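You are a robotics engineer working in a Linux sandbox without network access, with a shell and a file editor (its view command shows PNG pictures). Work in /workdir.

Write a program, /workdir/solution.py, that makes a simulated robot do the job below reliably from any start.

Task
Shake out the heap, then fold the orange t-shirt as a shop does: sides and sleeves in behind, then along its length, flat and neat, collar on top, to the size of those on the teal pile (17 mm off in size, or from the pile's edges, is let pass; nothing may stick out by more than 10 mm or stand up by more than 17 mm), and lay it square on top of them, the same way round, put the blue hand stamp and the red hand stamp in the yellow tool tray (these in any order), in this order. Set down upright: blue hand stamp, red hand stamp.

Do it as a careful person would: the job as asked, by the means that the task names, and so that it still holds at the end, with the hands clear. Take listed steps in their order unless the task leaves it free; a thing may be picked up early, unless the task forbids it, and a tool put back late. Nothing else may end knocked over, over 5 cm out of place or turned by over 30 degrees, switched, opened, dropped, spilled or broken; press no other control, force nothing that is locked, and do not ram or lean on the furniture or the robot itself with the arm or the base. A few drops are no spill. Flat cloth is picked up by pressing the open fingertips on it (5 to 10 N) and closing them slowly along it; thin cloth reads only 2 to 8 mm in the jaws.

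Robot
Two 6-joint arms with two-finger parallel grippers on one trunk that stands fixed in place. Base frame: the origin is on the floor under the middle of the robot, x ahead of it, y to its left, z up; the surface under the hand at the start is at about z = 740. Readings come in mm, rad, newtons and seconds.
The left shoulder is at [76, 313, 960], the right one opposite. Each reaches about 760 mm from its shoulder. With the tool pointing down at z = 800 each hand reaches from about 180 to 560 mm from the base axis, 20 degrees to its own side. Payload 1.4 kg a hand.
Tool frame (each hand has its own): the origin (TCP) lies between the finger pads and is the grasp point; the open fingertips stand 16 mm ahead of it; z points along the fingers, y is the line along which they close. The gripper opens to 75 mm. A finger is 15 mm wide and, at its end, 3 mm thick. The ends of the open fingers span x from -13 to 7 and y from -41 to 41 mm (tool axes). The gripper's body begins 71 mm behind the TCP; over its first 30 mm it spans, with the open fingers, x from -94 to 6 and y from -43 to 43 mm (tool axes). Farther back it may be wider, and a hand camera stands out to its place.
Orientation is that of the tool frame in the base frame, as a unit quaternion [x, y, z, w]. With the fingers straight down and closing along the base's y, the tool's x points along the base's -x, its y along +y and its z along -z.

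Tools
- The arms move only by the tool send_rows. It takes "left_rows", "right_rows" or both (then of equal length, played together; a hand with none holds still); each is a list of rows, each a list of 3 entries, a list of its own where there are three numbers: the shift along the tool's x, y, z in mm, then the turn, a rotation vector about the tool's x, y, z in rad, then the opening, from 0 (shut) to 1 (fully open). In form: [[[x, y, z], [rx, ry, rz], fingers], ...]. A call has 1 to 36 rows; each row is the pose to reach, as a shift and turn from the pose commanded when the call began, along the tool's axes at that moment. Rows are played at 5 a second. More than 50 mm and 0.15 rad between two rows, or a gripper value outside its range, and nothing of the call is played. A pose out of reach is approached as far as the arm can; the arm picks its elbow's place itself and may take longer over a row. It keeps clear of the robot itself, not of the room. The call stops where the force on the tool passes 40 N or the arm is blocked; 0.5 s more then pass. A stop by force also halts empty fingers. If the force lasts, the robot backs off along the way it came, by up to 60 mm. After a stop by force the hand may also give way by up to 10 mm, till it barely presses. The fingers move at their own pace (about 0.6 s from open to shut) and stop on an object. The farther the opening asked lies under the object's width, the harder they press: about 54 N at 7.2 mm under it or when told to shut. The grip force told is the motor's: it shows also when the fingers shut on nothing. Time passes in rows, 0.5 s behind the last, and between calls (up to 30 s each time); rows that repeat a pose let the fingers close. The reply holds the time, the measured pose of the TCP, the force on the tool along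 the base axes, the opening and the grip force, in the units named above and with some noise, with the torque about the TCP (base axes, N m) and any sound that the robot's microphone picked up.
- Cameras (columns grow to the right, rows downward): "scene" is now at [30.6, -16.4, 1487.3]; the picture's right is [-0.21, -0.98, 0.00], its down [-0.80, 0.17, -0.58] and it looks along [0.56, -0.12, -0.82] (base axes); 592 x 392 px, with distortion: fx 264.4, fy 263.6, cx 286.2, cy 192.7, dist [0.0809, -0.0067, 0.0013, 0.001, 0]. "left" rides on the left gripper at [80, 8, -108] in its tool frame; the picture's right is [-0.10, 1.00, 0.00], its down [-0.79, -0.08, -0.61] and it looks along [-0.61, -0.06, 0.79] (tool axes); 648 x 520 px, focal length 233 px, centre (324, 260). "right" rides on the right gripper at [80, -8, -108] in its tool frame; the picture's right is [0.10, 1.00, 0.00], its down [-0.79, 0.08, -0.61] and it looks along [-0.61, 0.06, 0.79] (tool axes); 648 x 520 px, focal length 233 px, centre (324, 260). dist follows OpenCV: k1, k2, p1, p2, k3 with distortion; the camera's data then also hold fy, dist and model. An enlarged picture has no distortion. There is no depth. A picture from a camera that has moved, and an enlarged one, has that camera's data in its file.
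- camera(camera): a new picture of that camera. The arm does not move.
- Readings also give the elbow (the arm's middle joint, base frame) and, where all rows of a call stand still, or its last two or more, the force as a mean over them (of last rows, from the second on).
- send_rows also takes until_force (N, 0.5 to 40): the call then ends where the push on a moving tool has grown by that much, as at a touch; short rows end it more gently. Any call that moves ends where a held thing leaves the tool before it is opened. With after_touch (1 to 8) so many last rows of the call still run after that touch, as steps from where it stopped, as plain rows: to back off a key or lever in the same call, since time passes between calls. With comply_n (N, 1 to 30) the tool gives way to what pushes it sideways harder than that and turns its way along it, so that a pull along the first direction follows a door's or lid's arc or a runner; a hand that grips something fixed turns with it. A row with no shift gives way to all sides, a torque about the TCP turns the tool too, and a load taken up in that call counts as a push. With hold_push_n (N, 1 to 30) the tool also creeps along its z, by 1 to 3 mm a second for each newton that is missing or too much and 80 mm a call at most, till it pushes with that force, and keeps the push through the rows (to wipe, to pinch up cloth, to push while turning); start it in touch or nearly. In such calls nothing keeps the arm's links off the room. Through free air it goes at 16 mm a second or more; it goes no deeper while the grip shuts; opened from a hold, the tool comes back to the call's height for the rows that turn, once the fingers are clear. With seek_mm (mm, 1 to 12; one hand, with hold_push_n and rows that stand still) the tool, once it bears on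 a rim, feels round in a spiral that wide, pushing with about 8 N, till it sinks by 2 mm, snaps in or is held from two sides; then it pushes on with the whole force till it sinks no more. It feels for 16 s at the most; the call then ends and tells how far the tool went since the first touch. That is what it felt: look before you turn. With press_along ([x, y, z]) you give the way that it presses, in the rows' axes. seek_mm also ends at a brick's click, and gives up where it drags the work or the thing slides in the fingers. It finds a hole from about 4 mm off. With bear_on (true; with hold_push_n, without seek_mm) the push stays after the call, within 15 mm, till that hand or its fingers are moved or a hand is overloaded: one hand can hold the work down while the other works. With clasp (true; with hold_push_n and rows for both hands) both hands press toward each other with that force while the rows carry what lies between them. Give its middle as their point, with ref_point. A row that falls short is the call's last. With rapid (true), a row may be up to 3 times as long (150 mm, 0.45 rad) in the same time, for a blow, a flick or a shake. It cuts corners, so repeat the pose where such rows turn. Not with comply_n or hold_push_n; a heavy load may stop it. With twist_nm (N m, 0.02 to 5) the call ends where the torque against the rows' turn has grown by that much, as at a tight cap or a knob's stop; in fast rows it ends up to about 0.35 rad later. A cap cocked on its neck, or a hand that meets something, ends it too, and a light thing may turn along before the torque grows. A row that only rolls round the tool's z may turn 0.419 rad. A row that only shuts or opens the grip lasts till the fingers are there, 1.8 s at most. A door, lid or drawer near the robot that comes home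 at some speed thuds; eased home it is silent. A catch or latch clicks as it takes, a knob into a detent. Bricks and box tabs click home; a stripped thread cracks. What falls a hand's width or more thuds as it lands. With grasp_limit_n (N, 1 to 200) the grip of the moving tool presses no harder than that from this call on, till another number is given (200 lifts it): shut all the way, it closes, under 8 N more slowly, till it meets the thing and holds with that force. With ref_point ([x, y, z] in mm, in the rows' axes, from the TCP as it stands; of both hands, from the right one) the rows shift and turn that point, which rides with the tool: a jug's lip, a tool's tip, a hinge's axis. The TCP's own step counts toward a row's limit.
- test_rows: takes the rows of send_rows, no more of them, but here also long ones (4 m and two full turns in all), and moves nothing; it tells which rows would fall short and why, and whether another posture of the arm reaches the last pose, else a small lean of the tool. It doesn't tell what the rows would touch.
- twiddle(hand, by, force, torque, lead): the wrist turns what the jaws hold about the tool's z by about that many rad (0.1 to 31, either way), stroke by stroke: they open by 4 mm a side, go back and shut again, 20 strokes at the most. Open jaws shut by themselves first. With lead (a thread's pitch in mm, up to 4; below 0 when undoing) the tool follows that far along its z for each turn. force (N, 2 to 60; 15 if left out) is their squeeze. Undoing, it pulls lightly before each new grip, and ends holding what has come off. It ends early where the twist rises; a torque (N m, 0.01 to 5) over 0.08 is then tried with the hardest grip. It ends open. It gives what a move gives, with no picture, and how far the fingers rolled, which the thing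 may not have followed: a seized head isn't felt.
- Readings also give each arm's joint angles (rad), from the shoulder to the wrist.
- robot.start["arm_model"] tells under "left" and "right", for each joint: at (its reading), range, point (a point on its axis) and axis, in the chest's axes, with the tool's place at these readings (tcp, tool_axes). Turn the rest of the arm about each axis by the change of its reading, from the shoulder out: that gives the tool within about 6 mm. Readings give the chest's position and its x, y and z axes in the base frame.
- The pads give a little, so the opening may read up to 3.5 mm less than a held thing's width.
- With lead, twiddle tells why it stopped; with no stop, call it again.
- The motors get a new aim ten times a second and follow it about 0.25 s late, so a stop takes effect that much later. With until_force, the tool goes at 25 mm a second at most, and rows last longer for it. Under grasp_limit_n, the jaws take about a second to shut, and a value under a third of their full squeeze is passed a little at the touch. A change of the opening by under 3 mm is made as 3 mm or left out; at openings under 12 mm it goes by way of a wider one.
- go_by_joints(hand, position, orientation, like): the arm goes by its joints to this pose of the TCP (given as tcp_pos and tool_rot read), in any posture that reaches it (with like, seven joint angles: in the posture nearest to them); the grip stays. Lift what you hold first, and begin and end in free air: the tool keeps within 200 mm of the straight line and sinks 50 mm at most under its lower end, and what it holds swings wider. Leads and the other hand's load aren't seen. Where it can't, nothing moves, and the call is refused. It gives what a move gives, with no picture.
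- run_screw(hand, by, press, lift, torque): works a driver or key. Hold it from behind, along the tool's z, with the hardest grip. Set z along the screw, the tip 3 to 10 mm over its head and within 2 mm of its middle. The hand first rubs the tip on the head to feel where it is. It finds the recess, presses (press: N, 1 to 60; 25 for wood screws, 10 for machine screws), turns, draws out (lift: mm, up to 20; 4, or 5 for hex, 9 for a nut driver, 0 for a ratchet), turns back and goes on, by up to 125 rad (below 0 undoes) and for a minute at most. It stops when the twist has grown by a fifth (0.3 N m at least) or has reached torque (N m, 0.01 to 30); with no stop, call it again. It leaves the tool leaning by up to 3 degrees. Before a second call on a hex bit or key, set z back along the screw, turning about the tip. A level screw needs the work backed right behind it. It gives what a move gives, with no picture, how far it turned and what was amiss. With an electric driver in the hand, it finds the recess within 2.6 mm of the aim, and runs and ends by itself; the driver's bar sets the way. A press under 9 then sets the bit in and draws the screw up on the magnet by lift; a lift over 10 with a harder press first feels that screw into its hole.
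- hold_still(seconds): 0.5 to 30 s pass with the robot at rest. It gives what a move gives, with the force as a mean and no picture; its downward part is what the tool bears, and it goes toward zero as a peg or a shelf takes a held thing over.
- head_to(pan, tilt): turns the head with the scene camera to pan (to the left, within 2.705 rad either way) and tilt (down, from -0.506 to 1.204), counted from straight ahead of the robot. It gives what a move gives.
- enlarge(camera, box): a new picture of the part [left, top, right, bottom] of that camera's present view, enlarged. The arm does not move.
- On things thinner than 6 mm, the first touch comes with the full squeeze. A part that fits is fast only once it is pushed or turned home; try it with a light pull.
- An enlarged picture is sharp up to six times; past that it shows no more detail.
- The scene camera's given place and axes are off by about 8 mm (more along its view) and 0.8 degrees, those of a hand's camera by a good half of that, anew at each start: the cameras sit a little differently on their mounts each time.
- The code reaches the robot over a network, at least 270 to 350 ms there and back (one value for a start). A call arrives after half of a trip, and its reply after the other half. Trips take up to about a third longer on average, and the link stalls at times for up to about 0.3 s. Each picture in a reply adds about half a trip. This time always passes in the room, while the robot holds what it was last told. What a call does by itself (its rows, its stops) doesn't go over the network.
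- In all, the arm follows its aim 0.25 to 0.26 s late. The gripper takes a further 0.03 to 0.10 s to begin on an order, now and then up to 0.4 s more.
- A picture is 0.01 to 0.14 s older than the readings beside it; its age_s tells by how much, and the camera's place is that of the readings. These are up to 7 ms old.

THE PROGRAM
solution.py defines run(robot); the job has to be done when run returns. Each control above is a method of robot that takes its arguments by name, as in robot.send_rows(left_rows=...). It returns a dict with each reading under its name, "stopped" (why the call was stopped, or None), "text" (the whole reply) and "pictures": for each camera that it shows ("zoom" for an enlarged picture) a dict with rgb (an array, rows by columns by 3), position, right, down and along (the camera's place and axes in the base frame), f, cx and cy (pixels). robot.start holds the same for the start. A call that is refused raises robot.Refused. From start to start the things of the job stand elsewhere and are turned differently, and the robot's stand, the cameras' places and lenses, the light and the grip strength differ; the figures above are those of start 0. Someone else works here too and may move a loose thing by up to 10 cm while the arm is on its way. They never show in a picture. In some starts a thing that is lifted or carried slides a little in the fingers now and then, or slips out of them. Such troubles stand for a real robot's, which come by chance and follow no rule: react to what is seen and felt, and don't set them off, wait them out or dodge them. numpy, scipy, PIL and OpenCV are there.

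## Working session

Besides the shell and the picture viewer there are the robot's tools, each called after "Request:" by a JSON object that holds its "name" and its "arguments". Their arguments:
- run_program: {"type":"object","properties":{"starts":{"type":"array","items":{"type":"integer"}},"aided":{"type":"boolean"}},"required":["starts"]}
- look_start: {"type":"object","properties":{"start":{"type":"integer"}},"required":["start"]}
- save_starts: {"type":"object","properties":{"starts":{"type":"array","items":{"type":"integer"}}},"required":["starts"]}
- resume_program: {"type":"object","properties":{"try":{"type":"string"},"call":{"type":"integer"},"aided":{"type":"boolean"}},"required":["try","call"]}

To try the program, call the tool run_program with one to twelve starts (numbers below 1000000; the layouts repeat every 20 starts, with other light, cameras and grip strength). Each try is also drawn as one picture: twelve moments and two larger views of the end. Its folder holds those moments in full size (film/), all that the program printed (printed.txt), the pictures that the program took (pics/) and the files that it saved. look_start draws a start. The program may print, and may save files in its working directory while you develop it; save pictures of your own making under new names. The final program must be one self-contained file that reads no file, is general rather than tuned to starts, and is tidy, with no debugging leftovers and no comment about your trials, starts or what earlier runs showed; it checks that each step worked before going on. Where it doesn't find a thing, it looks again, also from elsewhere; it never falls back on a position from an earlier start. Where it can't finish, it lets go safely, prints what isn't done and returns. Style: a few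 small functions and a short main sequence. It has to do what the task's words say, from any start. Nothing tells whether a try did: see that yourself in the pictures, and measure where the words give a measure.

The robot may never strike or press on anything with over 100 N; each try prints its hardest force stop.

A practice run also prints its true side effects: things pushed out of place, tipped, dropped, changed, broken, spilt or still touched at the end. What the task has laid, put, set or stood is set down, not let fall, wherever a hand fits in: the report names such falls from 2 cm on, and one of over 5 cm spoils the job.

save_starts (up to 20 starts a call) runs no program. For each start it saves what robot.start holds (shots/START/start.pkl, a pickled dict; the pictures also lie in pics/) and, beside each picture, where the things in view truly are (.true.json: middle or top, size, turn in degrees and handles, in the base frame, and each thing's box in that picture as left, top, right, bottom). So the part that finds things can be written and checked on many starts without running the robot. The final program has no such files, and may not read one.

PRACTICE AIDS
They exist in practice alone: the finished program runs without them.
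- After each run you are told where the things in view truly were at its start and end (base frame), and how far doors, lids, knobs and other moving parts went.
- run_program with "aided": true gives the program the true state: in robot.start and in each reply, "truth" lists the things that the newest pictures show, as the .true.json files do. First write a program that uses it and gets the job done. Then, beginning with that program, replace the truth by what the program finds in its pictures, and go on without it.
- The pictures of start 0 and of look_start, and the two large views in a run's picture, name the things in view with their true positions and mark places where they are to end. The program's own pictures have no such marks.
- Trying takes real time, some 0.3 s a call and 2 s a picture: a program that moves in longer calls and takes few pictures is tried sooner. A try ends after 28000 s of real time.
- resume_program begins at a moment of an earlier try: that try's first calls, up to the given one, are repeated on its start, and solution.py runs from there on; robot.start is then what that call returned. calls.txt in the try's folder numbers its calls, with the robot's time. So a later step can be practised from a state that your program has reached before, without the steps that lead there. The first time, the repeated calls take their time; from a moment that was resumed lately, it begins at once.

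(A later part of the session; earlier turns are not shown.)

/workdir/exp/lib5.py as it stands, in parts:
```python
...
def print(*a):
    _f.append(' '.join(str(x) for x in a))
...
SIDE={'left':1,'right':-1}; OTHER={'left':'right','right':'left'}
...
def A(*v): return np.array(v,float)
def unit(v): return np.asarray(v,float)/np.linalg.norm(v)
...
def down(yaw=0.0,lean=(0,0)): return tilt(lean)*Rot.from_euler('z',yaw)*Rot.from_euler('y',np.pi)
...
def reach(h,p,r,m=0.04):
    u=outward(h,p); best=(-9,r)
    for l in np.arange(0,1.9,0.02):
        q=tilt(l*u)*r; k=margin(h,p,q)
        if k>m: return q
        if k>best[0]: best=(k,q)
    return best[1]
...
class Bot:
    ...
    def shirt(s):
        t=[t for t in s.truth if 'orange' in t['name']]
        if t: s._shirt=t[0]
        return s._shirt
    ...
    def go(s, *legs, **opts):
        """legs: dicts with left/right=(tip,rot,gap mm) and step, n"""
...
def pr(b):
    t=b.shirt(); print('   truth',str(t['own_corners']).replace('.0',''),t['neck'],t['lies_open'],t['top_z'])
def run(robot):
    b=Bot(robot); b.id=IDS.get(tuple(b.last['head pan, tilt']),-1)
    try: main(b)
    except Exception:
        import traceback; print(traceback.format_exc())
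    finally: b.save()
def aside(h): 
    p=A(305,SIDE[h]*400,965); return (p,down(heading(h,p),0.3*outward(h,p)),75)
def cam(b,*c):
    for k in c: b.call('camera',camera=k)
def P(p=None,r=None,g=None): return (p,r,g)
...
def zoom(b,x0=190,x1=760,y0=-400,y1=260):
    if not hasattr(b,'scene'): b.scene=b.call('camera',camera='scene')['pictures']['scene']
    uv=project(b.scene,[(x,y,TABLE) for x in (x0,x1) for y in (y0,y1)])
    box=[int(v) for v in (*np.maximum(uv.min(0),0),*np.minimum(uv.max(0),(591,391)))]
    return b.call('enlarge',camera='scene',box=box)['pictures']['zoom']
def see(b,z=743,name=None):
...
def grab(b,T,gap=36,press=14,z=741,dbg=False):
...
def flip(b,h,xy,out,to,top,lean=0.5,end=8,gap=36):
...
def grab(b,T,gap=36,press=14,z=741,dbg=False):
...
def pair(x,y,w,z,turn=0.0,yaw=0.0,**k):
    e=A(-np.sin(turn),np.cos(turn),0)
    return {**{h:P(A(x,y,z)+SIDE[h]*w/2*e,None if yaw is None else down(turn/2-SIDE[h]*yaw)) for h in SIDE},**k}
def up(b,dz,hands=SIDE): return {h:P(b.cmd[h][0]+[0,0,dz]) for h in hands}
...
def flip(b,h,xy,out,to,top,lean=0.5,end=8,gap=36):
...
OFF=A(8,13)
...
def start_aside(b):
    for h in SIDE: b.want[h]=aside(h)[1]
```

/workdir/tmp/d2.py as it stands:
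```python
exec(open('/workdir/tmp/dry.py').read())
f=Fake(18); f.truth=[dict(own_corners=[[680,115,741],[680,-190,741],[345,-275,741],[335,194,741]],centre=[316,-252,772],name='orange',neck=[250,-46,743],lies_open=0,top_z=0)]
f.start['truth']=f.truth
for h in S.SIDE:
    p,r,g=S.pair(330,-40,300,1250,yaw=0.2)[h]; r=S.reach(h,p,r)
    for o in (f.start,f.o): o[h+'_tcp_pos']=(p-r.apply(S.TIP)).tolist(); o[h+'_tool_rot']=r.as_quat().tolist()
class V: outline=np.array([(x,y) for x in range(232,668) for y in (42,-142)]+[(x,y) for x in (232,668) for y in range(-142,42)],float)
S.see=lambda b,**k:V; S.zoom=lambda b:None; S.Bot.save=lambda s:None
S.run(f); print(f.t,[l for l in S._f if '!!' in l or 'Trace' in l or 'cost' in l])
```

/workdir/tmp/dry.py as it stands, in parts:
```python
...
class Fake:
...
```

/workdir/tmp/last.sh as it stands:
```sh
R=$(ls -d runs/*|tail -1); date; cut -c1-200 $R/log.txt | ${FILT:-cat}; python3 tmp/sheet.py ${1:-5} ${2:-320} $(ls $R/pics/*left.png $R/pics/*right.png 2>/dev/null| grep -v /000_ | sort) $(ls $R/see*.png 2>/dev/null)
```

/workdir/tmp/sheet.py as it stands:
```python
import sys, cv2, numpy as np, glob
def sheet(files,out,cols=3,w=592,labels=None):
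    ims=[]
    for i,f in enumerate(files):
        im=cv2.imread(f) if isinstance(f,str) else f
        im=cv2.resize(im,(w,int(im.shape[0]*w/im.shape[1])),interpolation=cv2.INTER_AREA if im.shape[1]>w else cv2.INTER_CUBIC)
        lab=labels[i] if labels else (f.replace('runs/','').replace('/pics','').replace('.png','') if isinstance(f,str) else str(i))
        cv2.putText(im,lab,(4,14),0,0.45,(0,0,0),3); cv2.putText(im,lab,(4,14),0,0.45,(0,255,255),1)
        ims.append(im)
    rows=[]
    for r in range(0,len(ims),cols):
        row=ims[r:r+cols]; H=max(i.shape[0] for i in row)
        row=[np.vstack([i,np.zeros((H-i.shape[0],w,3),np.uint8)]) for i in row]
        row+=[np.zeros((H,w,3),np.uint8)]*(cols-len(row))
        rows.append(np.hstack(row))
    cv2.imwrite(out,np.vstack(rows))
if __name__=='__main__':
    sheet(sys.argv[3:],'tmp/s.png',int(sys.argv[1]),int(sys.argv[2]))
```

Request:
{"name": "resume_program", "arguments": {"try": "014_start18", "call": 36, "aided": true}}

```text
start 18: the program ran to its end; ended at 111 s after 15 calls; force stops 0; side effects: none; picture: runs/016_start18/film.png
truly, at the start (base frame, mm): orange t-shirt middle [334.0, -258.0, 772.0], its own corners (two of the hem, then the upper outer ends) [[330.0, -179.0, 741.0], [338.0, -251.0, 741.0], [236.0, -307.0, 741.0], [411.0, -203.0, 741.0]], the middle of its top edge [312.0, -342.0, 745.0], 21% lying open; blue hand stamp middle [531.0, 231.0, 771.0], turned -87.0 degrees; tray top [576.0, 347.0, 753.0], turned -87.0 degrees; red hand stamp middle [621.0, 235.0, 771.0], turned -87.0 degrees; folded teal t-shirt middle [324.0, 314.0, 780.0], turned -87.0 degrees; folded teal t-shirt middle [318.0, 319.0, 759.0], turned -89.0 degrees; shirt pile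 ware board middle [321.0, 317.0, 744.0], turned -88.0 degrees; yellow tool tray middle [576.0, 347.0, 764.0], turned -87.0 degrees; class ware board middle [577.0, 314.0, 744.0], turned -87.0 degrees
truly, at the end (base frame, mm): orange t-shirt middle [462.0, -41.0, 747.0], its own corners (two of the hem, then the upper outer ends) [[668.0, -16.0, 752.0], [662.0, -61.0, 754.0], [351.0, -11.0, 752.0], [363.0, -78.0, 754.0]], the middle of its top edge [265.0, -39.0, 743.0], 54% lying open; blue hand stamp middle [531.0, 231.0, 771.0], turned -87.0 degrees; tray top [576.0, 347.0, 753.0], turned -87.0 degrees; red hand stamp middle [621.0, 235.0, 771.0], turned -87.0 degrees; folded teal t-shirt middle [324.0, 314.0, 780.0], turned -87.0 degrees; folded teal t-shirt middle [318.0, 319.0, 759.0], turned -89.0 degrees; shirt pile ware board middle [321.0, 317.0, 744.0], turned -88.0 degrees; yellow tool tray middle [576.0, 347.0, 764.0], turned -87.0 degrees; class ware board middle [577.0, 314.0, 744.0], turned -87.0 degrees
```

```bash
cd /workdir; FILT="tail -22" bash tmp/last.sh 3 520
```

```text
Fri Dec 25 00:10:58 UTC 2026
[12] send_rows real 11.8s t=105.1 
    right cmd [346. -12. 755.] z [ 0.1 -0.5 -0.9] err [-5.5  5.5  4.6] F [-2.1 -3.5 -0.1] gap 1.8 48.0
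[13] send_rows real 6.1s t=107.8 
    right cmd [343.   8. 865.] z [ 0.  0. -1.] err [-8.7  1.9 -3.2] F [0.9 1.6 0.5] gap 27.8 0.0
[14] send_rows real 1.5s t=110.6 
    right cmd [ 305. -400.  965.] z [ 0.3 -0.1 -1. ] err [-5.3 -0.3 -6. ] F [ 0.5  1.  -1. ] gap 75.0 0.1
   area 80660
   truth [[668, -16, 752], [662, -61, 754], [351, -11, 752], [363, -78, 754]] [265.0, -39.0, 743.0] 0.54 773.0
57.0 -127.0 (np.float64(61.0), np.float64(-129.0))
{'left': (array([677.,  45.]), array([0., 1.])), 'right': (array([ 677., -115.]), array([ 0., -1.]))}
Traceback (most recent call last):
  File "solution.py", line 106, in run
    try: main(b)
         ~~~~^^^
  File "solution.py", line 352, in main
    Q=grab(b,T,gap=36,lift=0,dbg=True,z=742)
  File "solution.py", line 292, in grab
    R=pinch_rots(T,side)
  File "solution.py", line 287, in pinch_rots
    best=min(((l[0]+r[0]+0.05*max(0,15-arms_clear((A(*T['left'][0],745),l[2]),(A(*T['right'][0],745),r[2]))),i,j) for i,l in enumerate(O['left']) for j,r in enumerate(O['right'])))
ValueError: min() iterable argument is empty
```

View /workdir/tmp/s.png

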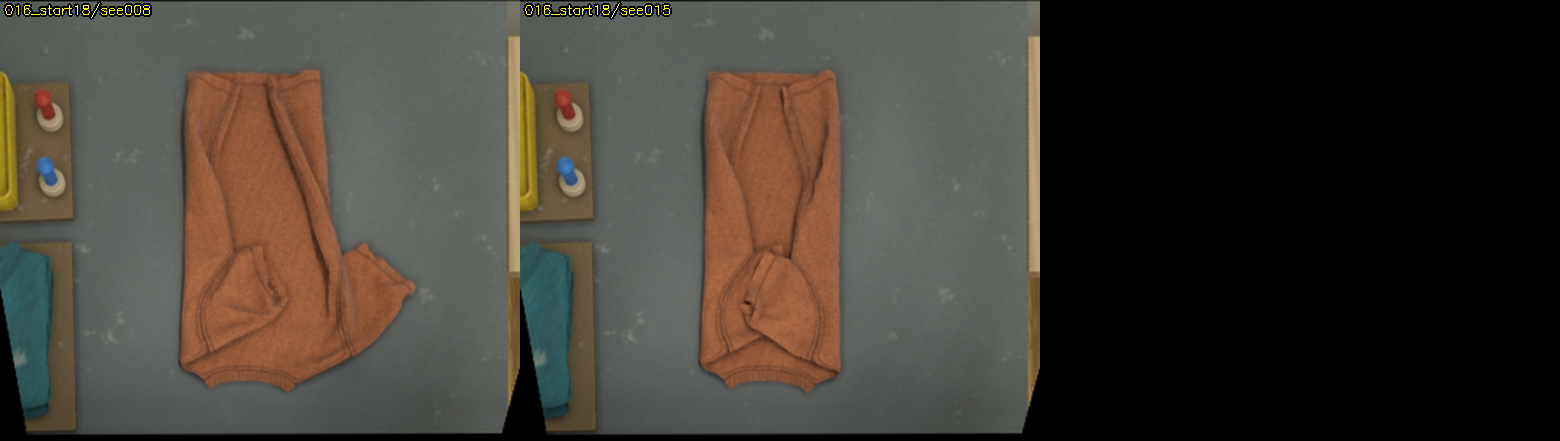

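```bash
cd /workdir; cat exp/lib5.py > solution.py; cat >> solution.py <<'EOF'
def main(b):
    start_aside(b); yc=-35
    T={'left':(A(660,45),A(0,1)),'right':(A(662,-115),A(0,-1))}
    Q=grab(b,T,gap=36,lift=0,dbg=True,z=742)
    x1=246+22+16; legs=[]
    for a in np.radians([20,45,70,90,110,135,160,180]):
        t=(1-np.cos(a))/2
        legs.append({h:P(A(T[h][0][0]+(x1-T[h][0][0])*t,T[h][0][1]+(y-T[h][0][1])*t,750+120*np.sin(a)+12*t),down(-SIDE[h]*0.65,(0.1,-0.2*SIDE[h]))) for h,y in (('left',yc+78),('right',yc-78))})
    b.go(*legs,{'n':1}); cam(b,'left'); zoom(b)
    b.go({h:P(g=28) for h in SIDE},{**{h:P(b.cmd[h][0]+[-8,SIDE[h]*12,15]) for h in SIDE},'n':2},up(b,120),{h:aside(h) for h in SIDE}); v=see(b,z=755)
EOF
python3 tmp/d2.py
```

```text
call 2 left row 1 [646.  51. 718.] plate 313 cam z 760 margin 0.09
call 2 left row 2 [646.  51. 718.] plate 313 cam z 760 margin 0.09
call 2 left row 3 [646.  51. 718.] plate 313 cam z 760 margin 0.09
call 5 left row 0 [646.  51. 718.] plate 313 cam z 760 margin 0.09
call 5 left row 1 [646.  51. 718.] plate 313 cam z 760 margin 0.09
16.5 ['   pinch cost 0.36']
```

Request:
{"name": "resume_program", "arguments": {"try": "016_start18", "call": 51, "aided": true}}

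```text
start 18: the program ran to its end; ended at 132 s after 12 calls; force stops 0; side effects: none; picture: runs/017_start18/film.png
truly, at the start (base frame, mm): orange t-shirt middle [334.0, -258.0, 772.0], its own corners (two of the hem, then the upper outer ends) [[330.0, -179.0, 741.0], [338.0, -251.0, 741.0], [236.0, -307.0, 741.0], [411.0, -203.0, 741.0]], the middle of its top edge [312.0, -342.0, 745.0], 21% lying open; blue hand stamp middle [531.0, 231.0, 771.0], turned -87.0 degrees; tray top [576.0, 347.0, 753.0], turned -87.0 degrees; red hand stamp middle [621.0, 235.0, 771.0], turned -87.0 degrees; folded teal t-shirt middle [324.0, 314.0, 780.0], turned -87.0 degrees; folded teal t-shirt middle [318.0, 319.0, 759.0], turned -89.0 degrees; shirt pile ware board middle [321.0, 317.0, 744.0], turned -88.0 degrees; yellow tool tray middle [576.0, 347.0, 764.0], turned -87.0 degrees; class ware board middle [577.0, 314.0, 744.0], turned -87.0 degrees
truly, at the end (base frame, mm): orange t-shirt middle [352.0, -43.0, 753.0], its own corners (two of the hem, then the upper outer ends) [[301.0, -1.0, 764.0], [263.0, -71.0, 773.0], [355.0, -10.0, 751.0], [366.0, -79.0, 753.0]], the middle of its top edge [270.0, -39.0, 742.0], 25% lying open; blue hand stamp middle [531.0, 231.0, 771.0], turned -87.0 degrees; tray top [576.0, 347.0, 753.0], turned -87.0 degrees; red hand stamp middle [621.0, 235.0, 771.0], turned -87.0 degrees; folded teal t-shirt middle [324.0, 314.0, 780.0], turned -87.0 degrees; folded teal t-shirt middle [318.0, 319.0, 759.0], turned -89.0 degrees; shirt pile ware board middle [321.0, 317.0, 744.0], turned -88.0 degrees; yellow tool tray middle [576.0, 347.0, 764.0], turned -87.0 degrees; class ware board middle [577.0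, 314.0, 744.0], turned -87.0 degrees
```

```bash
cd /workdir; FILT="tail -32" bash tmp/last.sh 4 400
```

```text
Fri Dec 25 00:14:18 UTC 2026
   pinch cost 0.36
[1] send_rows real 2.5s t=115.6 
    left cmd [660.  45. 756.] z [ 0.7 -0.  -0.8] err [ 3.9  2.1 23.1] F [-1.4  1.3  1.1] gap 36.4 0.0
    right cmd [ 662. -115.  756.] z [ 0.6  0.  -0.8] err [ 1.4  2.2 12.8] F [-1.1 -0.2 -0.1] gap 36.0 0.0
[2] send_rows real 4.6s t=117.2 
    left cmd [643.  49. 718.] z [ 0.6  0.  -0.8] err [22.2 -3.9 35.1] F [ 3.  -1.5  3.1] gap 36.4 0.0
    right cmd [ 648. -121.  718.] z [ 0.5  0.  -0.9] err [12.4  6.5 28.9] F [0.1 0.2 3.2] gap 36.0 0.1
[3] send_rows real 5.6s t=118.7 
    left cmd [643.  49. 706.] z [ 0.6  0.  -0.8] err [23.  -4.5 46.7] F [-0.3  0.3  3.2] gap 36.4 0.1
    right cmd [ 648. -121.  708.] z [ 0.5  0.  -0.9] err [14.6  7.3 38.9] F [-1.6 -0.6  4.6] gap 36.0 0.2
[6] send_rows real 10.8s t=121.4 
    left cmd [643.  49. 706.] z [ 0.6  0.  -0.8] err [22.5 -4.7 46. ] F [-1.   0.6  2.8] gap 1.8 56.5
    right cmd [ 648. -121.  708.] z [ 0.5  0.  -0.9] err [16.2 10.2 39.4] F [-1.3 -0.4  4.8] gap 3.0 56.4
[7] send_rows real 21.3s t=126.3 
    left cmd [284.  43. 762.] z [ 0.1 -0.2 -1. ] err [11.9 -2.6 13.9] F [-0.3 -0.7  1. ] gap 1.8 56.2
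    right cmd [ 284. -113.  762.] z [ 0.1  0.2 -1. ] err [5.6 7.4 8.2] F [ 0.2 -1.   0.6] gap 2.8 55.7
[11] send_rows real 11.0s t=131.8 
    left cmd [305. 400. 965.] z [ 0.3  0.1 -1. ] err [5.4 3.2 6.4] F [-0.5  0.7 -1.6] gap 75.0 0.0
    right cmd [ 305. -400.  965.] z [ 0.3 -0.1 -1. ] err [0.3 2.8 2.6] F [-0.6  1.6 -1.6] gap 74.8 0.1
   area 37840
   truth [[301, -1, 764], [263, -71, 773], [355, -10, 751], [366, -79, 753]] [270.0, -39.0, 742.0] 0.25 784.0
```

View /workdir/tmp/s.png

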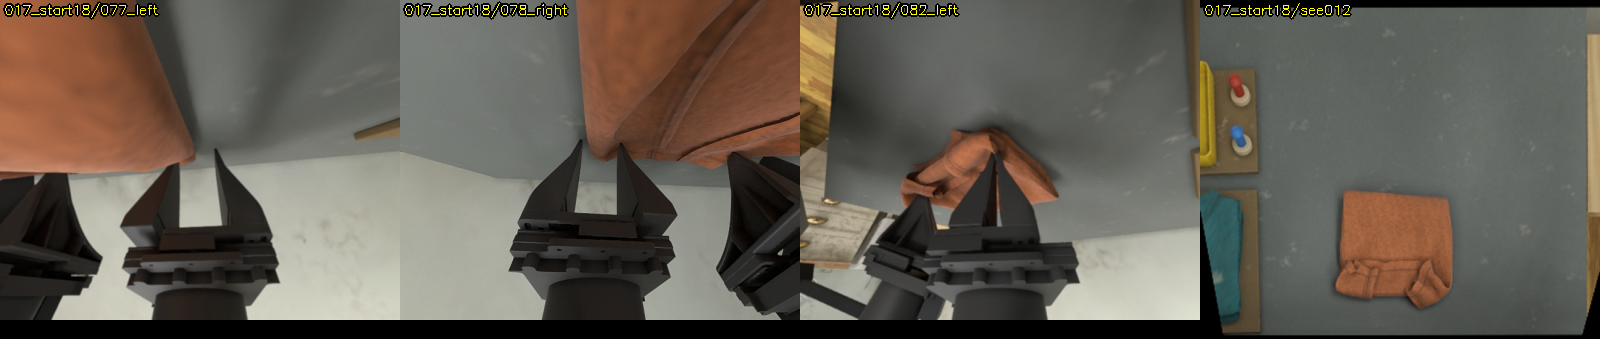

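```bash
cd /workdir; cat exp/lib5.py > solution.py; cat >> solution.py <<'EOF'
def main(b):
    start_aside(b); yc=-35
    T={'left':(A(658,45),A(0.4,1)),'right':(A(660,-115),A(0.4,-1))}
    Q=grab(b,T,gap=34,lift=0,z=742)
    x1=246+22+16; legs=[]
    for a in np.radians([20,45,70,90,110,135,160,180]):
        t=(1-np.cos(a))/2; k=min(1,a/1.9)
        legs.append({h:P(A(T[h][0][0]+(x1-T[h][0][0])*t,T[h][0][1]+(y-T[h][0][1])*t,750+130*np.sin(a)+12*t),down(-SIDE[h]*(0.4+1.3*k),(0.25,-0.4*k*SIDE[h]))) for h,y in (('left',yc+80),('right',yc-80))})
    b.go(*legs,{'n':1}); cam(b,'left'); zoom(b)
    b.go({h:P(g=28) for h in SIDE},{**{h:P(b.cmd[h][0]+[-20,SIDE[h]*6,8],down(-SIDE[h]*1.7,(0.1,-0.4*SIDE[h]))) for h in SIDE},'n':3},{h:P(b.cmd[h][0]+[-15,SIDE[h]*16,120]) for h in SIDE},{h:aside(h) for h in SIDE}); v=see(b,z=755)
EOF
python3 tmp/d2.py
```

```text
17.700000000000003 ['   pinch cost 0.0']
```

Request:
{"name": "resume_program", "arguments": {"try": "016_start18", "call": 51, "aided": true}}

```text
start 18: the program ran to its end; ended at 134 s after 10 calls; force stops 0; side effects: none; picture: runs/018_start18/film.png
truly, at the start (base frame, mm): orange t-shirt middle [334.0, -258.0, 772.0], its own corners (two of the hem, then the upper outer ends) [[330.0, -179.0, 741.0], [338.0, -251.0, 741.0], [236.0, -307.0, 741.0], [411.0, -203.0, 741.0]], the middle of its top edge [312.0, -342.0, 745.0], 21% lying open; blue hand stamp middle [531.0, 231.0, 771.0], turned -87.0 degrees; tray top [576.0, 347.0, 753.0], turned -87.0 degrees; red hand stamp middle [621.0, 235.0, 771.0], turned -87.0 degrees; folded teal t-shirt middle [324.0, 314.0, 780.0], turned -87.0 degrees; folded teal t-shirt middle [318.0, 319.0, 759.0], turned -89.0 degrees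; shirt pile ware board middle [321.0, 317.0, 744.0], turned -88.0 degrees; yellow tool tray middle [576.0, 347.0, 764.0], turned -87.0 degrees; class ware board middle [577.0, 314.0, 744.0], turned -87.0 degrees
truly, at the end (base frame, mm): orange t-shirt middle [367.0, -42.0, 753.0], its own corners (two of the hem, then the upper outer ends) [[256.0, 19.0, 762.0], [269.0, -91.0, 747.0], [357.0, -10.0, 751.0], [368.0, -79.0, 753.0]], the middle of its top edge [270.0, -40.0, 744.0], 28% lying open; blue hand stamp middle [531.0, 231.0, 771.0], turned -87.0 degrees; tray top [576.0, 347.0, 753.0], turned -87.0 degrees; red hand stamp middle [621.0, 235.0, 771.0], turned -87.0 degrees; folded teal t-shirt middle [324.0, 314.0, 780.0], turned -87.0 degrees; folded teal t-shirt middle [318.0, 319.0, 759.0], turned -89.0 degrees; shirt pile ware board middle [321.0, 317.0, 744.0], turned -88.0 degrees; yellow tool tray middle [576.0, 347.0, 764.0], turned -87.0 degrees; class ware board middle [577.0, 314.0, 744.0], turned -87.0 degrees
```

```bash
cd /workdir; R=$(ls -d runs/*|tail -1); tail -14 $R/log.txt; python3 tmp/sheet.py 3 520 $R/pics/*left.png $R/pics/*zoom.png
```

```text
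    right cmd [ 645. -121.  718.] z [ 0.5  0.1 -0.9] err [15.2  7.7 30.4] F [0.8 0.4 4.1] gap 33.6 0.1
[3] send_rows real 5.4s t=119.6 
    left cmd [638.  48. 706.] z [ 0.5 -0.2 -0.8] err [22.5 -1.2 46.5] F [-1.1  0.7  3.9] gap 34.4 0.1
[4] send_rows real 6.4s t=121.1 
    left cmd [638.  48. 706.] z [ 0.5 -0.2 -0.8] err [24.3 -5.6 46.1] F [-2.7  0.8  3.9] gap 1.6 56.1
    right cmd [ 645. -121.  718.] z [ 0.5  0.1 -0.9] err [14.   8.4 29.5] F [-3.1 -1.3  3.5] gap 2.8 56.0
[5] send_rows real 23.9s t=125.8 
    left cmd [284.  45. 762.] z [ 0.2 -0.4 -0.9] err [10.2 -0.7 13.4] F [ 1.8 -0.7  1.1] gap 1.6 56.1
    right cmd [ 284. -115.  762.] z [ 0.2  0.4 -0.9] err [6.4 7.6 8.3] F [-0.2  0.5  1.5] gap 2.8 55.6
[9] send_rows real 15.1s t=133.3 
    left cmd [305. 400. 965.] z [ 0.3  0.1 -1. ] err [8.3 2.  6.9] F [-2.5 -0.1 -1.8] gap 74.8 0.1
    right cmd [ 305. -400.  965.] z [ 0.3 -0.1 -1. ] err [-0.6  3.2  1.9] F [-1.8  0.5 -1.1] gap 74.6 0.2
   area 41768
   truth [[256, 19, 762], [269, -91, 747], [357, -10, 751], [368, -79, 753]] [270.0, -40.0, 744.0] 0.28 783.0
```

View /workdir/tmp/s.png

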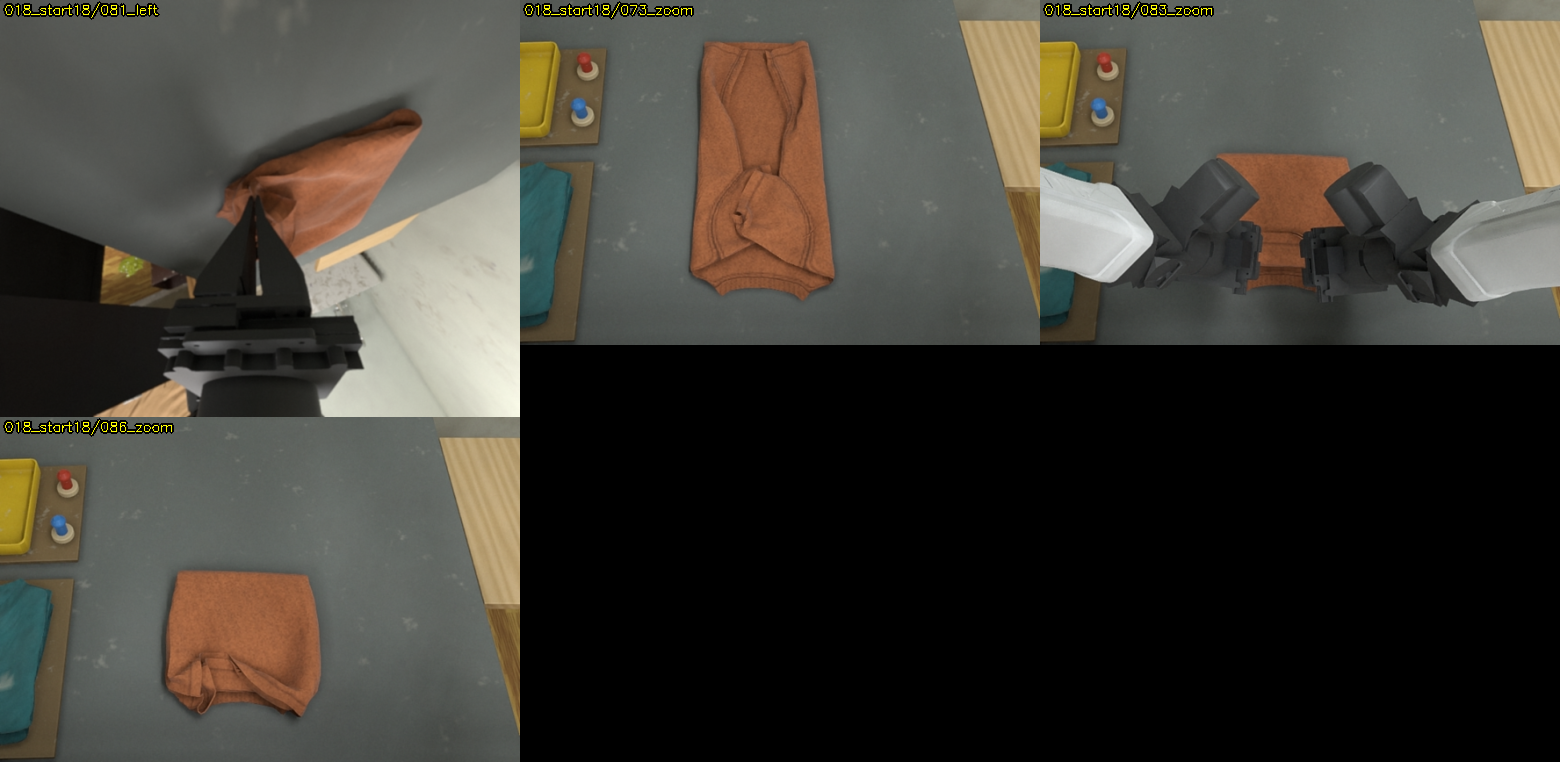

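```bash
cd /workdir; cat >> exp/lib5.py <<'EOF'
def unlift(p,xy,z0,z1):
    c=p['position']; return c[:2]+(xy-c[:2])*(c[2]-z1)/(c[2]-z0)
def strip(v,O,e,z=751):
    n=A(-e[1],e[0]); o=unlift(v.p,v.outline,743,z)+OFF-O; return o@e,o@n
def width(U,V,u0,u1):
    s=V[(U>u0)&(U<u1)]; m=(s.max()+s.min())/2; return np.median(s[s>m]),np.median(s[s<m])
def length(U,V,v0,v1):
    s=U[(V>v0)&(V<v1)]; m=(s.max()+s.min())/2; return np.median(s[s>m]),np.median(s[s<m])
EOF
cat exp/lib5.py > solution.py; cat >> solution.py <<'EOF'
def main(b):
    W=300; tn=0.1; Y=lambda x:-55+(x-230)*tn
    for h in SIDE: b.want[h]=down(-SIDE[h]*0.2)
    def at(x,z,**k): return pair(x,Y(x),W,z,turn=tn,yaw=None,**k)
    b.go(pair(400,-50,W,1240,turn=tn,yaw=None),{'n':2},at(210,1200,step=100),at(325,1060,step=110),at(610,810,step=110),at(648,758),rapid=True)
    pr(b); e=A(np.cos(tn),np.sin(tn)); n=A(-e[1],e[0]); H=A(648,Y(648))
    for h in SIDE:
        s=SIDE[h]; q=lambda u,v,z:P(A(*(H+u*e+s*v*n),z))
        b.go({h:q(-4,125,790)},{h:q(-8,75,800)},{h:q(-3,44,765)},{h:q(-2,36,752)},{'n':1})
        b.go({h:P(g=30)},{h:q(4,28,790),'n':2},{h:q(-30,40,880)},{h:aside(h)})
    v=see(b)
    t=b.shirt(); C=np.array(t['own_corners'])[:,:2]; N=A(*t['neck'][:2]); e=unit(H-N); n=A(-e[1],e[0]); O=N-18*e
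    tips=C[2:][np.argsort(-C[2:,1])]
    for h,c in zip(SIDE,tips):
        s=SIDE[h]; p=c-s*8*n
        flip(b,h,p,s*n,O+100*e-s*n*26,90,end=12,stroke=20)
        b.go({h:aside(h)})
    v=see(b); print('frame',O,e)
    U,V=strip(v,O,e); L,R=width(U,V,380,410); L2,R2=width(U,V,60,160); print(L,R,L2,R2)
    S0={'left':(length(U,V,L-35,L-10)[0]-9,L-12),'right':(length(U,V,R+10,R+35)[0]-9,R+12)}; print(S0)
    T={h:(O+u*e+w*n,SIDE[h]*n+0.4*e) for h,(u,w) in S0.items()}
    Q=grab(b,T,gap=34,lift=0,z=742,side=0.08,dbg=True)
    legs=[]; m=(L2+R2)/2
    for u,z,k in ((.02,785,.1),(.12,840,.4),(.3,875,.7),(.5,870,1),(.7,830,1),(.87,785,1),(1,764,1)):
        legs.append({h:P(A(*(T[h][0]+(O+32*e+m*n+SIDE[h]*80*n-T[h][0])*u+SIDE[h]*n*(4+16*k)),z),down(tn-SIDE[h]*(0.4+1.0*k),(0.25,-0.4*k*SIDE[h]))) for h in SIDE})
    b.go(*legs[:4],{'n':1}); zoom(b)
    b.go(*legs[4:],{'n':1}); zoom(b)
    b.go({h:P(g=28) for h in SIDE},{**{h:P(b.cmd[h][0]+[-16,SIDE[h]*6,8],down(-SIDE[h]*1.4,(0.05,-0.4*SIDE[h]))) for h in SIDE},'n':3},{h:P(b.cmd[h][0]+[-10,SIDE[h]*16,120]) for h in SIDE},{h:aside(h) for h in SIDE}); v=see(b,z=755)
EOF
cat > tmp/d2.py <<'EOF'
exec(open('/workdir/tmp/dry.py').read())
f=Fake(18); f.truth=[dict(own_corners=[[680,115,741],[680,-190,741],[375,-275,741],[325,190,741]],centre=[316,-252,772],name='orange',neck=[245,-54,743],lies_open=0,top_z=0)]
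f.start['truth']=f.truth
for h in S.SIDE:
    p,r,g=S.pair(330,-40,300,1250,yaw=0.2)[h]; r=S.reach(h,p,r)
    for o in (f.start,f.o): o[h+'_tcp_pos']=(p-r.apply(S.TIP)).tolist(); o[h+'_tool_rot']=r.as_quat().tolist()
class V:
    outline=np.array([(x,y) for x in range(0,432) for y in (93,-93)]+[(x,y) for x in (0,432) for y in range(-93,93)],float)@np.array([[.995,.1],[-.1,.995]])+(227,-56)-S.OFF+(3,0)
    p=f.start['pictures']['scene']
S.see=lambda b,**k:V; S.zoom=lambda b:None; S.Bot.save=lambda s:None
S.run(f); print(f.t,[l for l in S._f if '!!' in l or 'Trace' in l or 'cost' in l])
EOF
python3 tmp/d2.py
```

```text
call 25 left row 1 [243.  49. 767.] plate 0 cam z 844 margin 0.57
call 25 left row 2 [238.  51. 769.] plate -1 cam z 849 margin 0.6
call 25 left row 3 [233.  53. 772.] plate -1 cam z 854 margin 0.63
65.7 ['   pinch cost 0.08']
```

```bash
cd /workdir; sed -i 's/(0.25,-0.4\*k\*SIDE\[h\])/(0.3-0.2*u,-0.4*k*SIDE[h])/; s/down(-SIDE\[h\]\*1.4,(0.05,/down(tn-SIDE[h]*1.4,(0.0,/' solution.py; python3 tmp/d2.py
```

```text
65.9 ['   pinch cost 0.08']
```

Request:
{"name": "resume_program", "arguments": {"try": "013_start18", "call": 28, "aided": true}}

```text
start 18: the program ran to its end; ended at 138 s after 32 calls; force stops 0; side effects: none; picture: runs/019_start18/film.png
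truly, at the start (base frame, mm): orange t-shirt middle [334.0, -258.0, 772.0], its own corners (two of the hem, then the upper outer ends) [[330.0, -179.0, 741.0], [338.0, -251.0, 741.0], [236.0, -307.0, 741.0], [411.0, -203.0, 741.0]], the middle of its top edge [312.0, -342.0, 745.0], 21% lying open; blue hand stamp middle [531.0, 231.0, 771.0], turned -87.0 degrees; tray top [576.0, 347.0, 753.0], turned -87.0 degrees; red hand stamp middle [621.0, 235.0, 771.0], turned -87.0 degrees; folded teal t-shirt middle [324.0, 314.0, 780.0], turned -87.0 degrees; folded teal t-shirt middle [318.0, 319.0, 759.0], turned -89.0 degrees; shirt pile ware board middle [321.0, 317.0, 744.0], turned -88.0 degrees; yellow tool tray middle [576.0, 347.0, 764.0], turned -87.0 degrees; class ware board middle [577.0, 314.0, 744.0], turned -87.0 degrees
truly, at the end (base frame, mm): orange t-shirt middle [340.0, -2.0, 751.0], its own corners (two of the hem, then the upper outer ends) [[254.0, 68.0, 748.0], [274.0, -66.0, 745.0], [329.0, -5.0, 747.0], [323.0, 194.0, 743.0]], the middle of its top edge [240.0, -48.0, 742.0], 39% lying open; blue hand stamp middle [531.0, 231.0, 771.0], turned -87.0 degrees; tray top [576.0, 347.0, 753.0], turned -87.0 degrees; red hand stamp middle [621.0, 235.0, 771.0], turned -87.0 degrees; folded teal t-shirt middle [324.0, 314.0, 780.0], turned -87.0 degrees; folded teal t-shirt middle [318.0, 319.0, 759.0], turned -89.0 degrees; shirt pile ware board middle [321.0, 317.0, 744.0], turned -88.0 degrees; yellow tool tray middle [576.0, 347.0, 764.0], turned -87.0 degrees; class ware board middle [577.0, 314.0, 744.0], turned -87.0 degrees
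```

```bash
cd /workdir; R=$(ls -d runs/*|tail -1); grep -v -e cmd -e send_rows $R/log.txt; tail -22 $R/log.txt | grep cmd; python3 tmp/sheet.py 4 400 $(ls $R/pics/*left.png $R/pics/*right.png $R/pics/*zoom.png | sort | tail -8)
```

```text
   truth [[637, 131, 780], [657, -157, 776], [351, -273, 742], [298, 190, 741]] [239.0, -53.0, 742.0] 0.98 789.0
   area 120864
   truth [[653, 39, 759], [652, -49, 755], [385, -253, 743], [341, 190, 741]] [244.0, -49.0, 742.0] 0.79 767.0
   area 104504
   truth [[653, 40, 759], [646, -43, 755], [332, -14, 747], [338, 186, 741]] [244.0, -49.0, 742.0] 0.69 773.0
frame [226.1 -50.6] [1.  0.1]
104.36206673561098 -87.08286305267293 214.5662815811258 -88.7022436467638
{'left': (np.float64(431.69208077233077), np.float64(92.36206673561098)), 'right': (np.float64(426.9392962817218), np.float64(-75.08286305267293))}
   pinch cost 0.08
   area 57960
   truth [[254, 68, 748], [274, -66, 745], [329, -5, 747], [323, 194, 743]] [240.0, -48.0, 742.0] 0.39 800.0
    left cmd [648.  80. 757.] z [ 0.5 -0.3 -0.8] err [1.2 4.2 8.5] F [-4.1  1.5  0.4] gap 34.2 0.1
    right cmd [658. -88. 756.] z [ 0.5  0.3 -0.8] err [ 7.4 -1.4 16.5] F [ 0.2 -0.4  1.6] gap 33.8 0.1
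    left cmd [635.  81. 719.] z [ 0.4 -0.3 -0.9] err [17.3  0.2 30.1] F [0.1 0.2 2.6] gap 34.2 0.0
    right cmd [639. -91. 718.] z [ 0.4  0.3 -0.9] err [16.9  1.  29.4] F [-4.  -1.7  4.2] gap 33.8 0.1
    left cmd [635.  81. 707.] z [ 0.4 -0.3 -0.9] err [20.7 -1.  41.4] F [-2.2  1.4  7.6] gap 34.2 0.0
    left cmd [635.  81. 707.] z [ 0.4 -0.3 -0.9] err [19.9 -5.3 42.3] F [-3.7  1.2  5.5] gap 1.6 56.0
    right cmd [639. -91. 718.] z [ 0.4  0.3 -0.9] err [16.6  3.4 29.6] F [-0.4 -0.3  3.5] gap 2.8 56.3
    left cmd [445. 107. 870.] z [ 0.2 -0.4 -0.9] err [ 6.7 -8.7  4.4] F [ 2.  -2.5  0.1] gap 1.6 56.4
    right cmd [460. -96. 870.] z [ 0.2  0.4 -0.9] err [ 4.3 11.9 -1. ] F [1.9 2.8 0.5] gap 2.8 56.0
    left cmd [244. 115. 764.] z [ 0.1 -0.4 -0.9] err [ 12.1 -11.4   3.9] F [ 2.1 -2.2 -1.4] gap 1.6 56.0
    right cmd [261. -85. 764.] z [ 0.1  0.4 -0.9] err [ 5.  15.2  3.8] F [ 1.6  2.8 -0.6] gap 2.8 56.2
    left cmd [305. 400. 965.] z [ 0.3  0.1 -1. ] err [ 3.8 -3.1 -1. ] F [-0.1  0.2 -0.1] gap 75.0 0.0
    right cmd [ 305. -400.  965.] z [ 0.3 -0.1 -1. ] err [-0.4  6.8  1.7] F [-1.2  0.3 -1.2] gap 74.8 0.2
```

View /workdir/tmp/s.png

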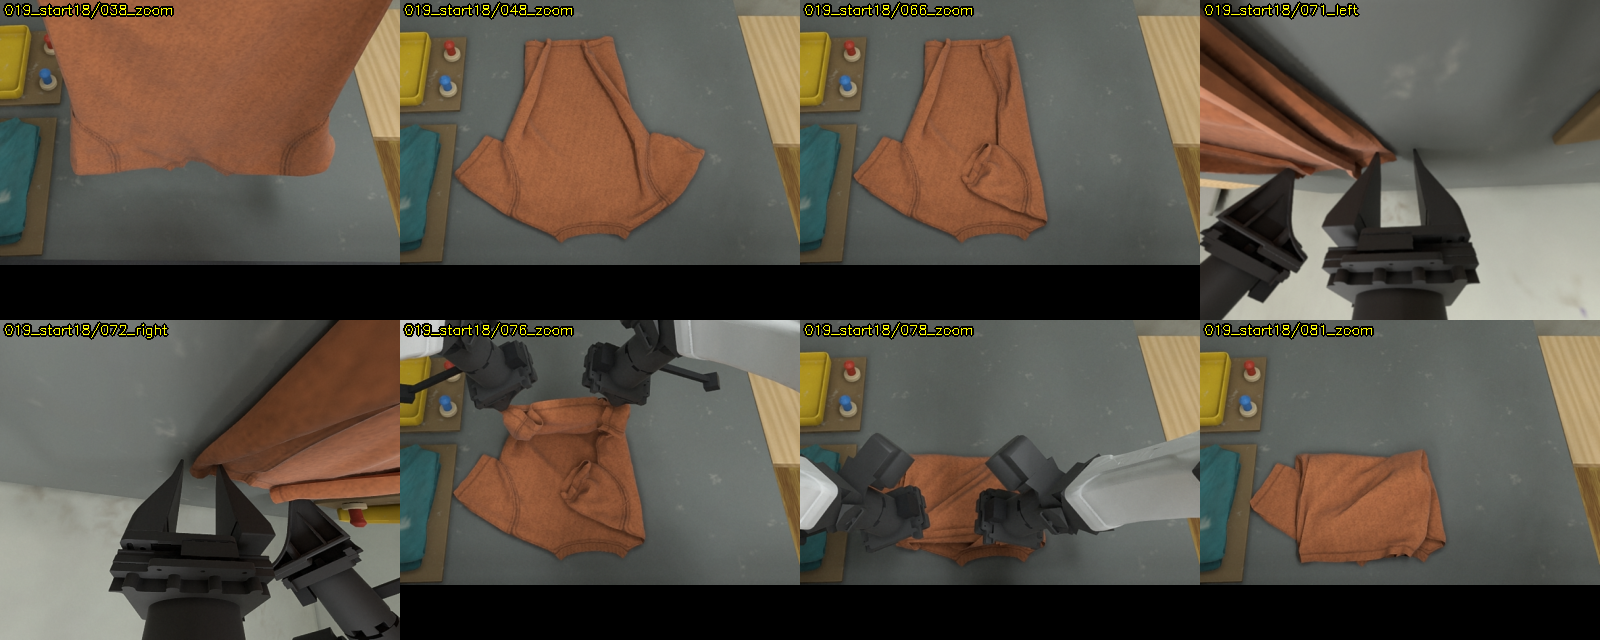

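```bash
cd /workdir; R=$(ls -d runs/*|tail -1); sed -n '15,40p' $R/log.txt; python3 - <<'EOF'
import cv2
a=cv2.imread('runs/019_start18/pics/071_left.png'); b=cv2.imread('runs/019_start18/pics/072_right.png'); c=cv2.imread('runs/019_start18/pics/081_zoom.png')
import numpy as np
cv2.imwrite('tmp/o.png',np.hstack([cv2.resize(a[100:340,180:440],(520,480)),cv2.resize(b[100:340,220:480],(520,480)),cv2.resize(c[140:380,100:360],(520,480))]))
EOF
```

```text
[8] send_rows real 1.3s t=81.2 
    left cmd [342. 182. 751.] z [ 0.  0. -1.] err [9.1 1.2 6.6] F [0.2 0.  1.6] gap 25.8 0.0
[9] send_rows real 3.5s t=82.8 
    left cmd [333. 182. 732.] z [ 0.  0. -1.] err [12.7  2.5 15. ] F [ 3.   0.6 11.1] gap 26.0 0.3
[10] send_rows real 5.2s t=84.3 
    left cmd [333. 182. 732.] z [ 0.  0. -1.] err [8.4 2.8 9.8] F [0.9 0.7 4.2] gap 0.0 42.4
[11] send_rows real 4.8s t=87.7 
    left cmd [328. -68. 755.] z [ 0.1  0.3 -0.9] err [ 6.3 -1.2  2.3] F [ 1.4 -3.5 -1.5] gap 0.0 43.0
[12] send_rows real 3.7s t=90.6 
    left cmd [327. -88. 865.] z [ 0. -0. -1.] err [ 1.3  0.2 -3.8] F [ 3.5 -4.9  0.5] gap 28.0 0.1
[13] send_rows real 1.7s t=93.7 
    left cmd [305. 400. 965.] z [ 0.3  0.1 -1. ] err [-5.1 -3.8 -7.5] F [ 0.1 -1.6 -1.4] gap 74.8 0.0
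[14] send_rows real 2.3s t=96.3 
    right cmd [ 384. -245.  751.] z [ 0.  0. -1.] err [4.2 1.4 7.3] F [-0.6 -0.6  1.5] gap 26.0 0.0
[15] send_rows real 5.3s t=98.0 
    right cmd [ 379. -246.  731.] z [ 0.  0. -1.] err [ 5.5  1.8 10. ] F [ 1.3 -0.4  7. ] gap 25.8 0.0
[16] send_rows real 24.1s t=104.1 
    right cmd [ 379. -246.  731.] z [ 0.  0. -1.] err [ 4.8  4.5 10. ] F [ 0.3 -0.   5.6] gap 3.2 10.8
[17] send_rows real 12.0s t=107.5 
    right cmd [323. -16. 755.] z [ 0.1 -0.5 -0.9] err [3.1 2.9 3.4] F [-2.6 -3.8  0.1] gap 2.8 7.8
[18] send_rows real 5.4s t=110.3 
    right cmd [318.   3. 865.] z [ 0.  0. -1.] err [ 0.1  2.  -4.2] F [ 3.   3.1 -0.2] gap 27.8 0.0
[19] send_rows real 1.6s t=113.2 
    right cmd [ 305. -400.  965.] z [ 0.3 -0.1 -1. ] err [-2.7  0.5  1. ] F [ 0.   0.7 -1.4] gap 75.0 0.0
   area 104504
   truth [[653, 40, 759], [646, -43, 755], [332, -14, 747], [338, 186, 741]] [244.0, -49.0, 742.0] 0.69 773.0
```

View /workdir/tmp/o.png

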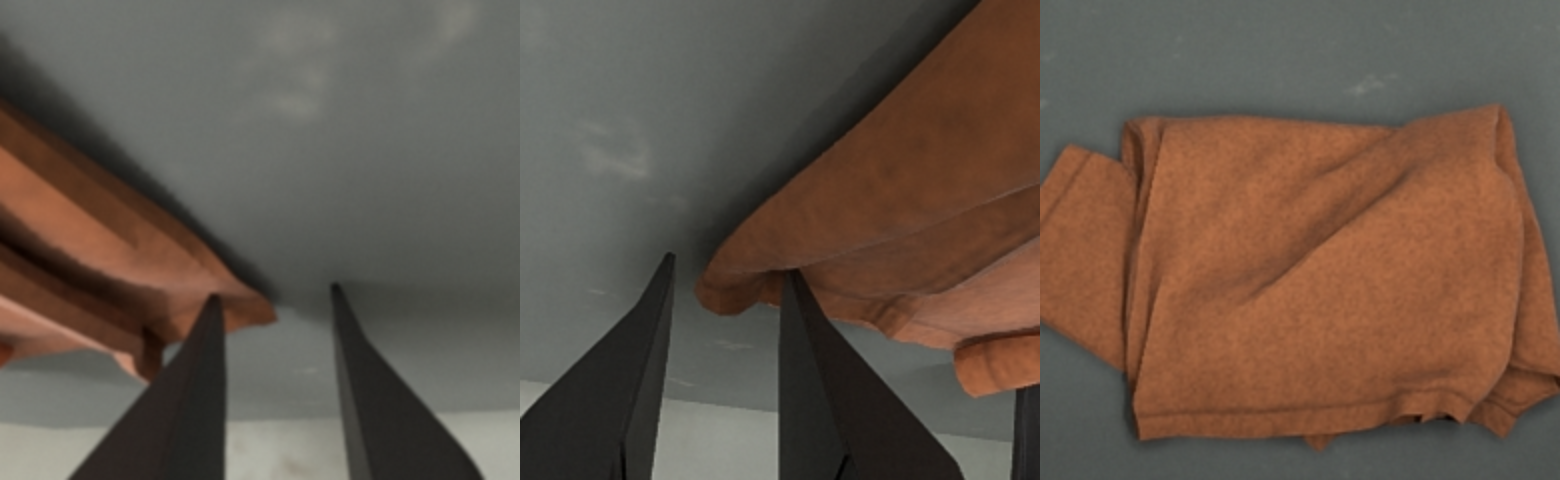

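```bash
cd /workdir; grep -n enlarge runs/019_start18/calls.txt | head; cat exp/lib5.py > solution.py; cat >> solution.py <<'EOF'
def main(b):
    start_aside(b); tn=0.1; H=A(648,-13); HO={'left':A(0,-8),'right':A(0,0)}
    t=b.shirt(); C=np.array(t['own_corners'])[:,:2]; N=A(*t['neck'][:2]); e=unit(H-N); n=A(-e[1],e[0]); O=N-18*e
    tips=C[2:][np.argsort(-C[2:,1])]
    for h,c in zip(SIDE,tips):
        s=SIDE[h]; p=c-s*9*n+HO[h]
        flip(b,h,p,s*n,O+100*e-s*n*26+HO[h],90,end=12,stroke=20,gap=30)
        b.go({h:aside(h)})
    v=see(b); print('frame',O,e)
    U,V=strip(v,O,e); L,R=width(U,V,380,410); L2,R2=width(U,V,60,160); print(L,R,L2,R2)
    S0={'left':(length(U,V,L-35,L-10)[0]-12,L-13),'right':(length(U,V,R+10,R+35)[0]-12,R+13)}; print(S0)
    T={h:(O+u*e+w*n+HO[h],SIDE[h]*n+0.4*e) for h,(u,w) in S0.items()}
    Q=grab(b,T,gap=34,lift=0,z=742,side=0.08,dbg=True)
    legs=[]; m=(L2+R2)/2
    for u,z,k in ((.02,785,.1),(.12,840,.4),(.3,875,.7),(.5,870,1),(.7,830,1),(.87,785,1),(1,764,1)):
        legs.append({h:P(A(*(T[h][0]+(O+32*e+m*n+SIDE[h]*78*n+HO[h]-T[h][0])*u+SIDE[h]*n*(4+14*k)),z),down(tn-SIDE[h]*(0.4+1.0*k),(0.3-0.2*u,-0.4*k*SIDE[h]))) for h in SIDE})
    b.go(*legs,{'n':1})
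    b.go({h:P(g=28) for h in SIDE},{**{h:P(b.cmd[h][0]+[-16,0,8],down(tn-SIDE[h]*1.4,(0.0,-0.4*SIDE[h]))) for h in SIDE},'n':3},{h:P(b.cmd[h][0]+[-10,SIDE[h]*16,120]) for h in SIDE},{h:aside(h) for h in SIDE}); v=see(b,z=755)
EOF
python3 tmp/d2.py
```

```text
14:14 30.0 s enlarge
17:17 39.3 s enlarge
28:28 58.5 s enlarge
35:35 78.0 s enlarge
48:48 113.5 s enlarge
56:56 128.7 s enlarge
58:58 131.5 s enlarge
60:60 137.4 s enlarge
51.30000000000001 ['   pinch cost 0.08']
```

Request:
{"name": "resume_program", "arguments": {"try": "019_start18", "call": 35, "aided": true}}

```text
start 18: the program ran to its end; ended at 143 s after 22 calls; force stops 0; side effects: none; picture: runs/020_start18/film.png
truly, at the start (base frame, mm): orange t-shirt middle [334.0, -258.0, 772.0], its own corners (two of the hem, then the upper outer ends) [[330.0, -179.0, 741.0], [338.0, -251.0, 741.0], [236.0, -307.0, 741.0], [411.0, -203.0, 741.0]], the middle of its top edge [312.0, -342.0, 745.0], 21% lying open; blue hand stamp middle [531.0, 231.0, 771.0], turned -87.0 degrees; tray top [576.0, 347.0, 753.0], turned -87.0 degrees; red hand stamp middle [621.0, 235.0, 771.0], turned -87.0 degrees; folded teal t-shirt middle [324.0, 314.0, 780.0], turned -87.0 degrees; folded teal t-shirt middle [318.0, 319.0, 759.0], turned -89.0 degrees; shirt pile ware board middle [321.0, 317.0, 744.0], turned -88.0 degrees; yellow tool tray middle [576.0, 347.0, 764.0], turned -87.0 degrees; class ware board middle [577.0, 314.0, 744.0], turned -87.0 degrees
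truly, at the end (base frame, mm): orange t-shirt middle [334.0, -63.0, 755.0], its own corners (two of the hem, then the upper outer ends) [[257.0, 49.0, 761.0], [219.0, -144.0, 755.0], [323.0, -31.0, 751.0], [327.0, -76.0, 747.0]], the middle of its top edge [238.0, -31.0, 743.0], 29% lying open; blue hand stamp middle [531.0, 231.0, 771.0], turned -87.0 degrees; tray top [576.0, 347.0, 753.0], turned -87.0 degrees; red hand stamp middle [621.0, 235.0, 771.0], turned -87.0 degrees; folded teal t-shirt middle [324.0, 314.0, 780.0], turned -87.0 degrees; folded teal t-shirt middle [318.0, 319.0, 759.0], turned -89.0 degrees; shirt pile ware board middle [321.0, 317.0, 744.0], turned -88.0 degrees; yellow tool tray middle [576.0, 347.0, 764.0], turned -87.0 degrees; class ware board middle [577.0, 314.0, 744.0], turned -87.0 degrees
```

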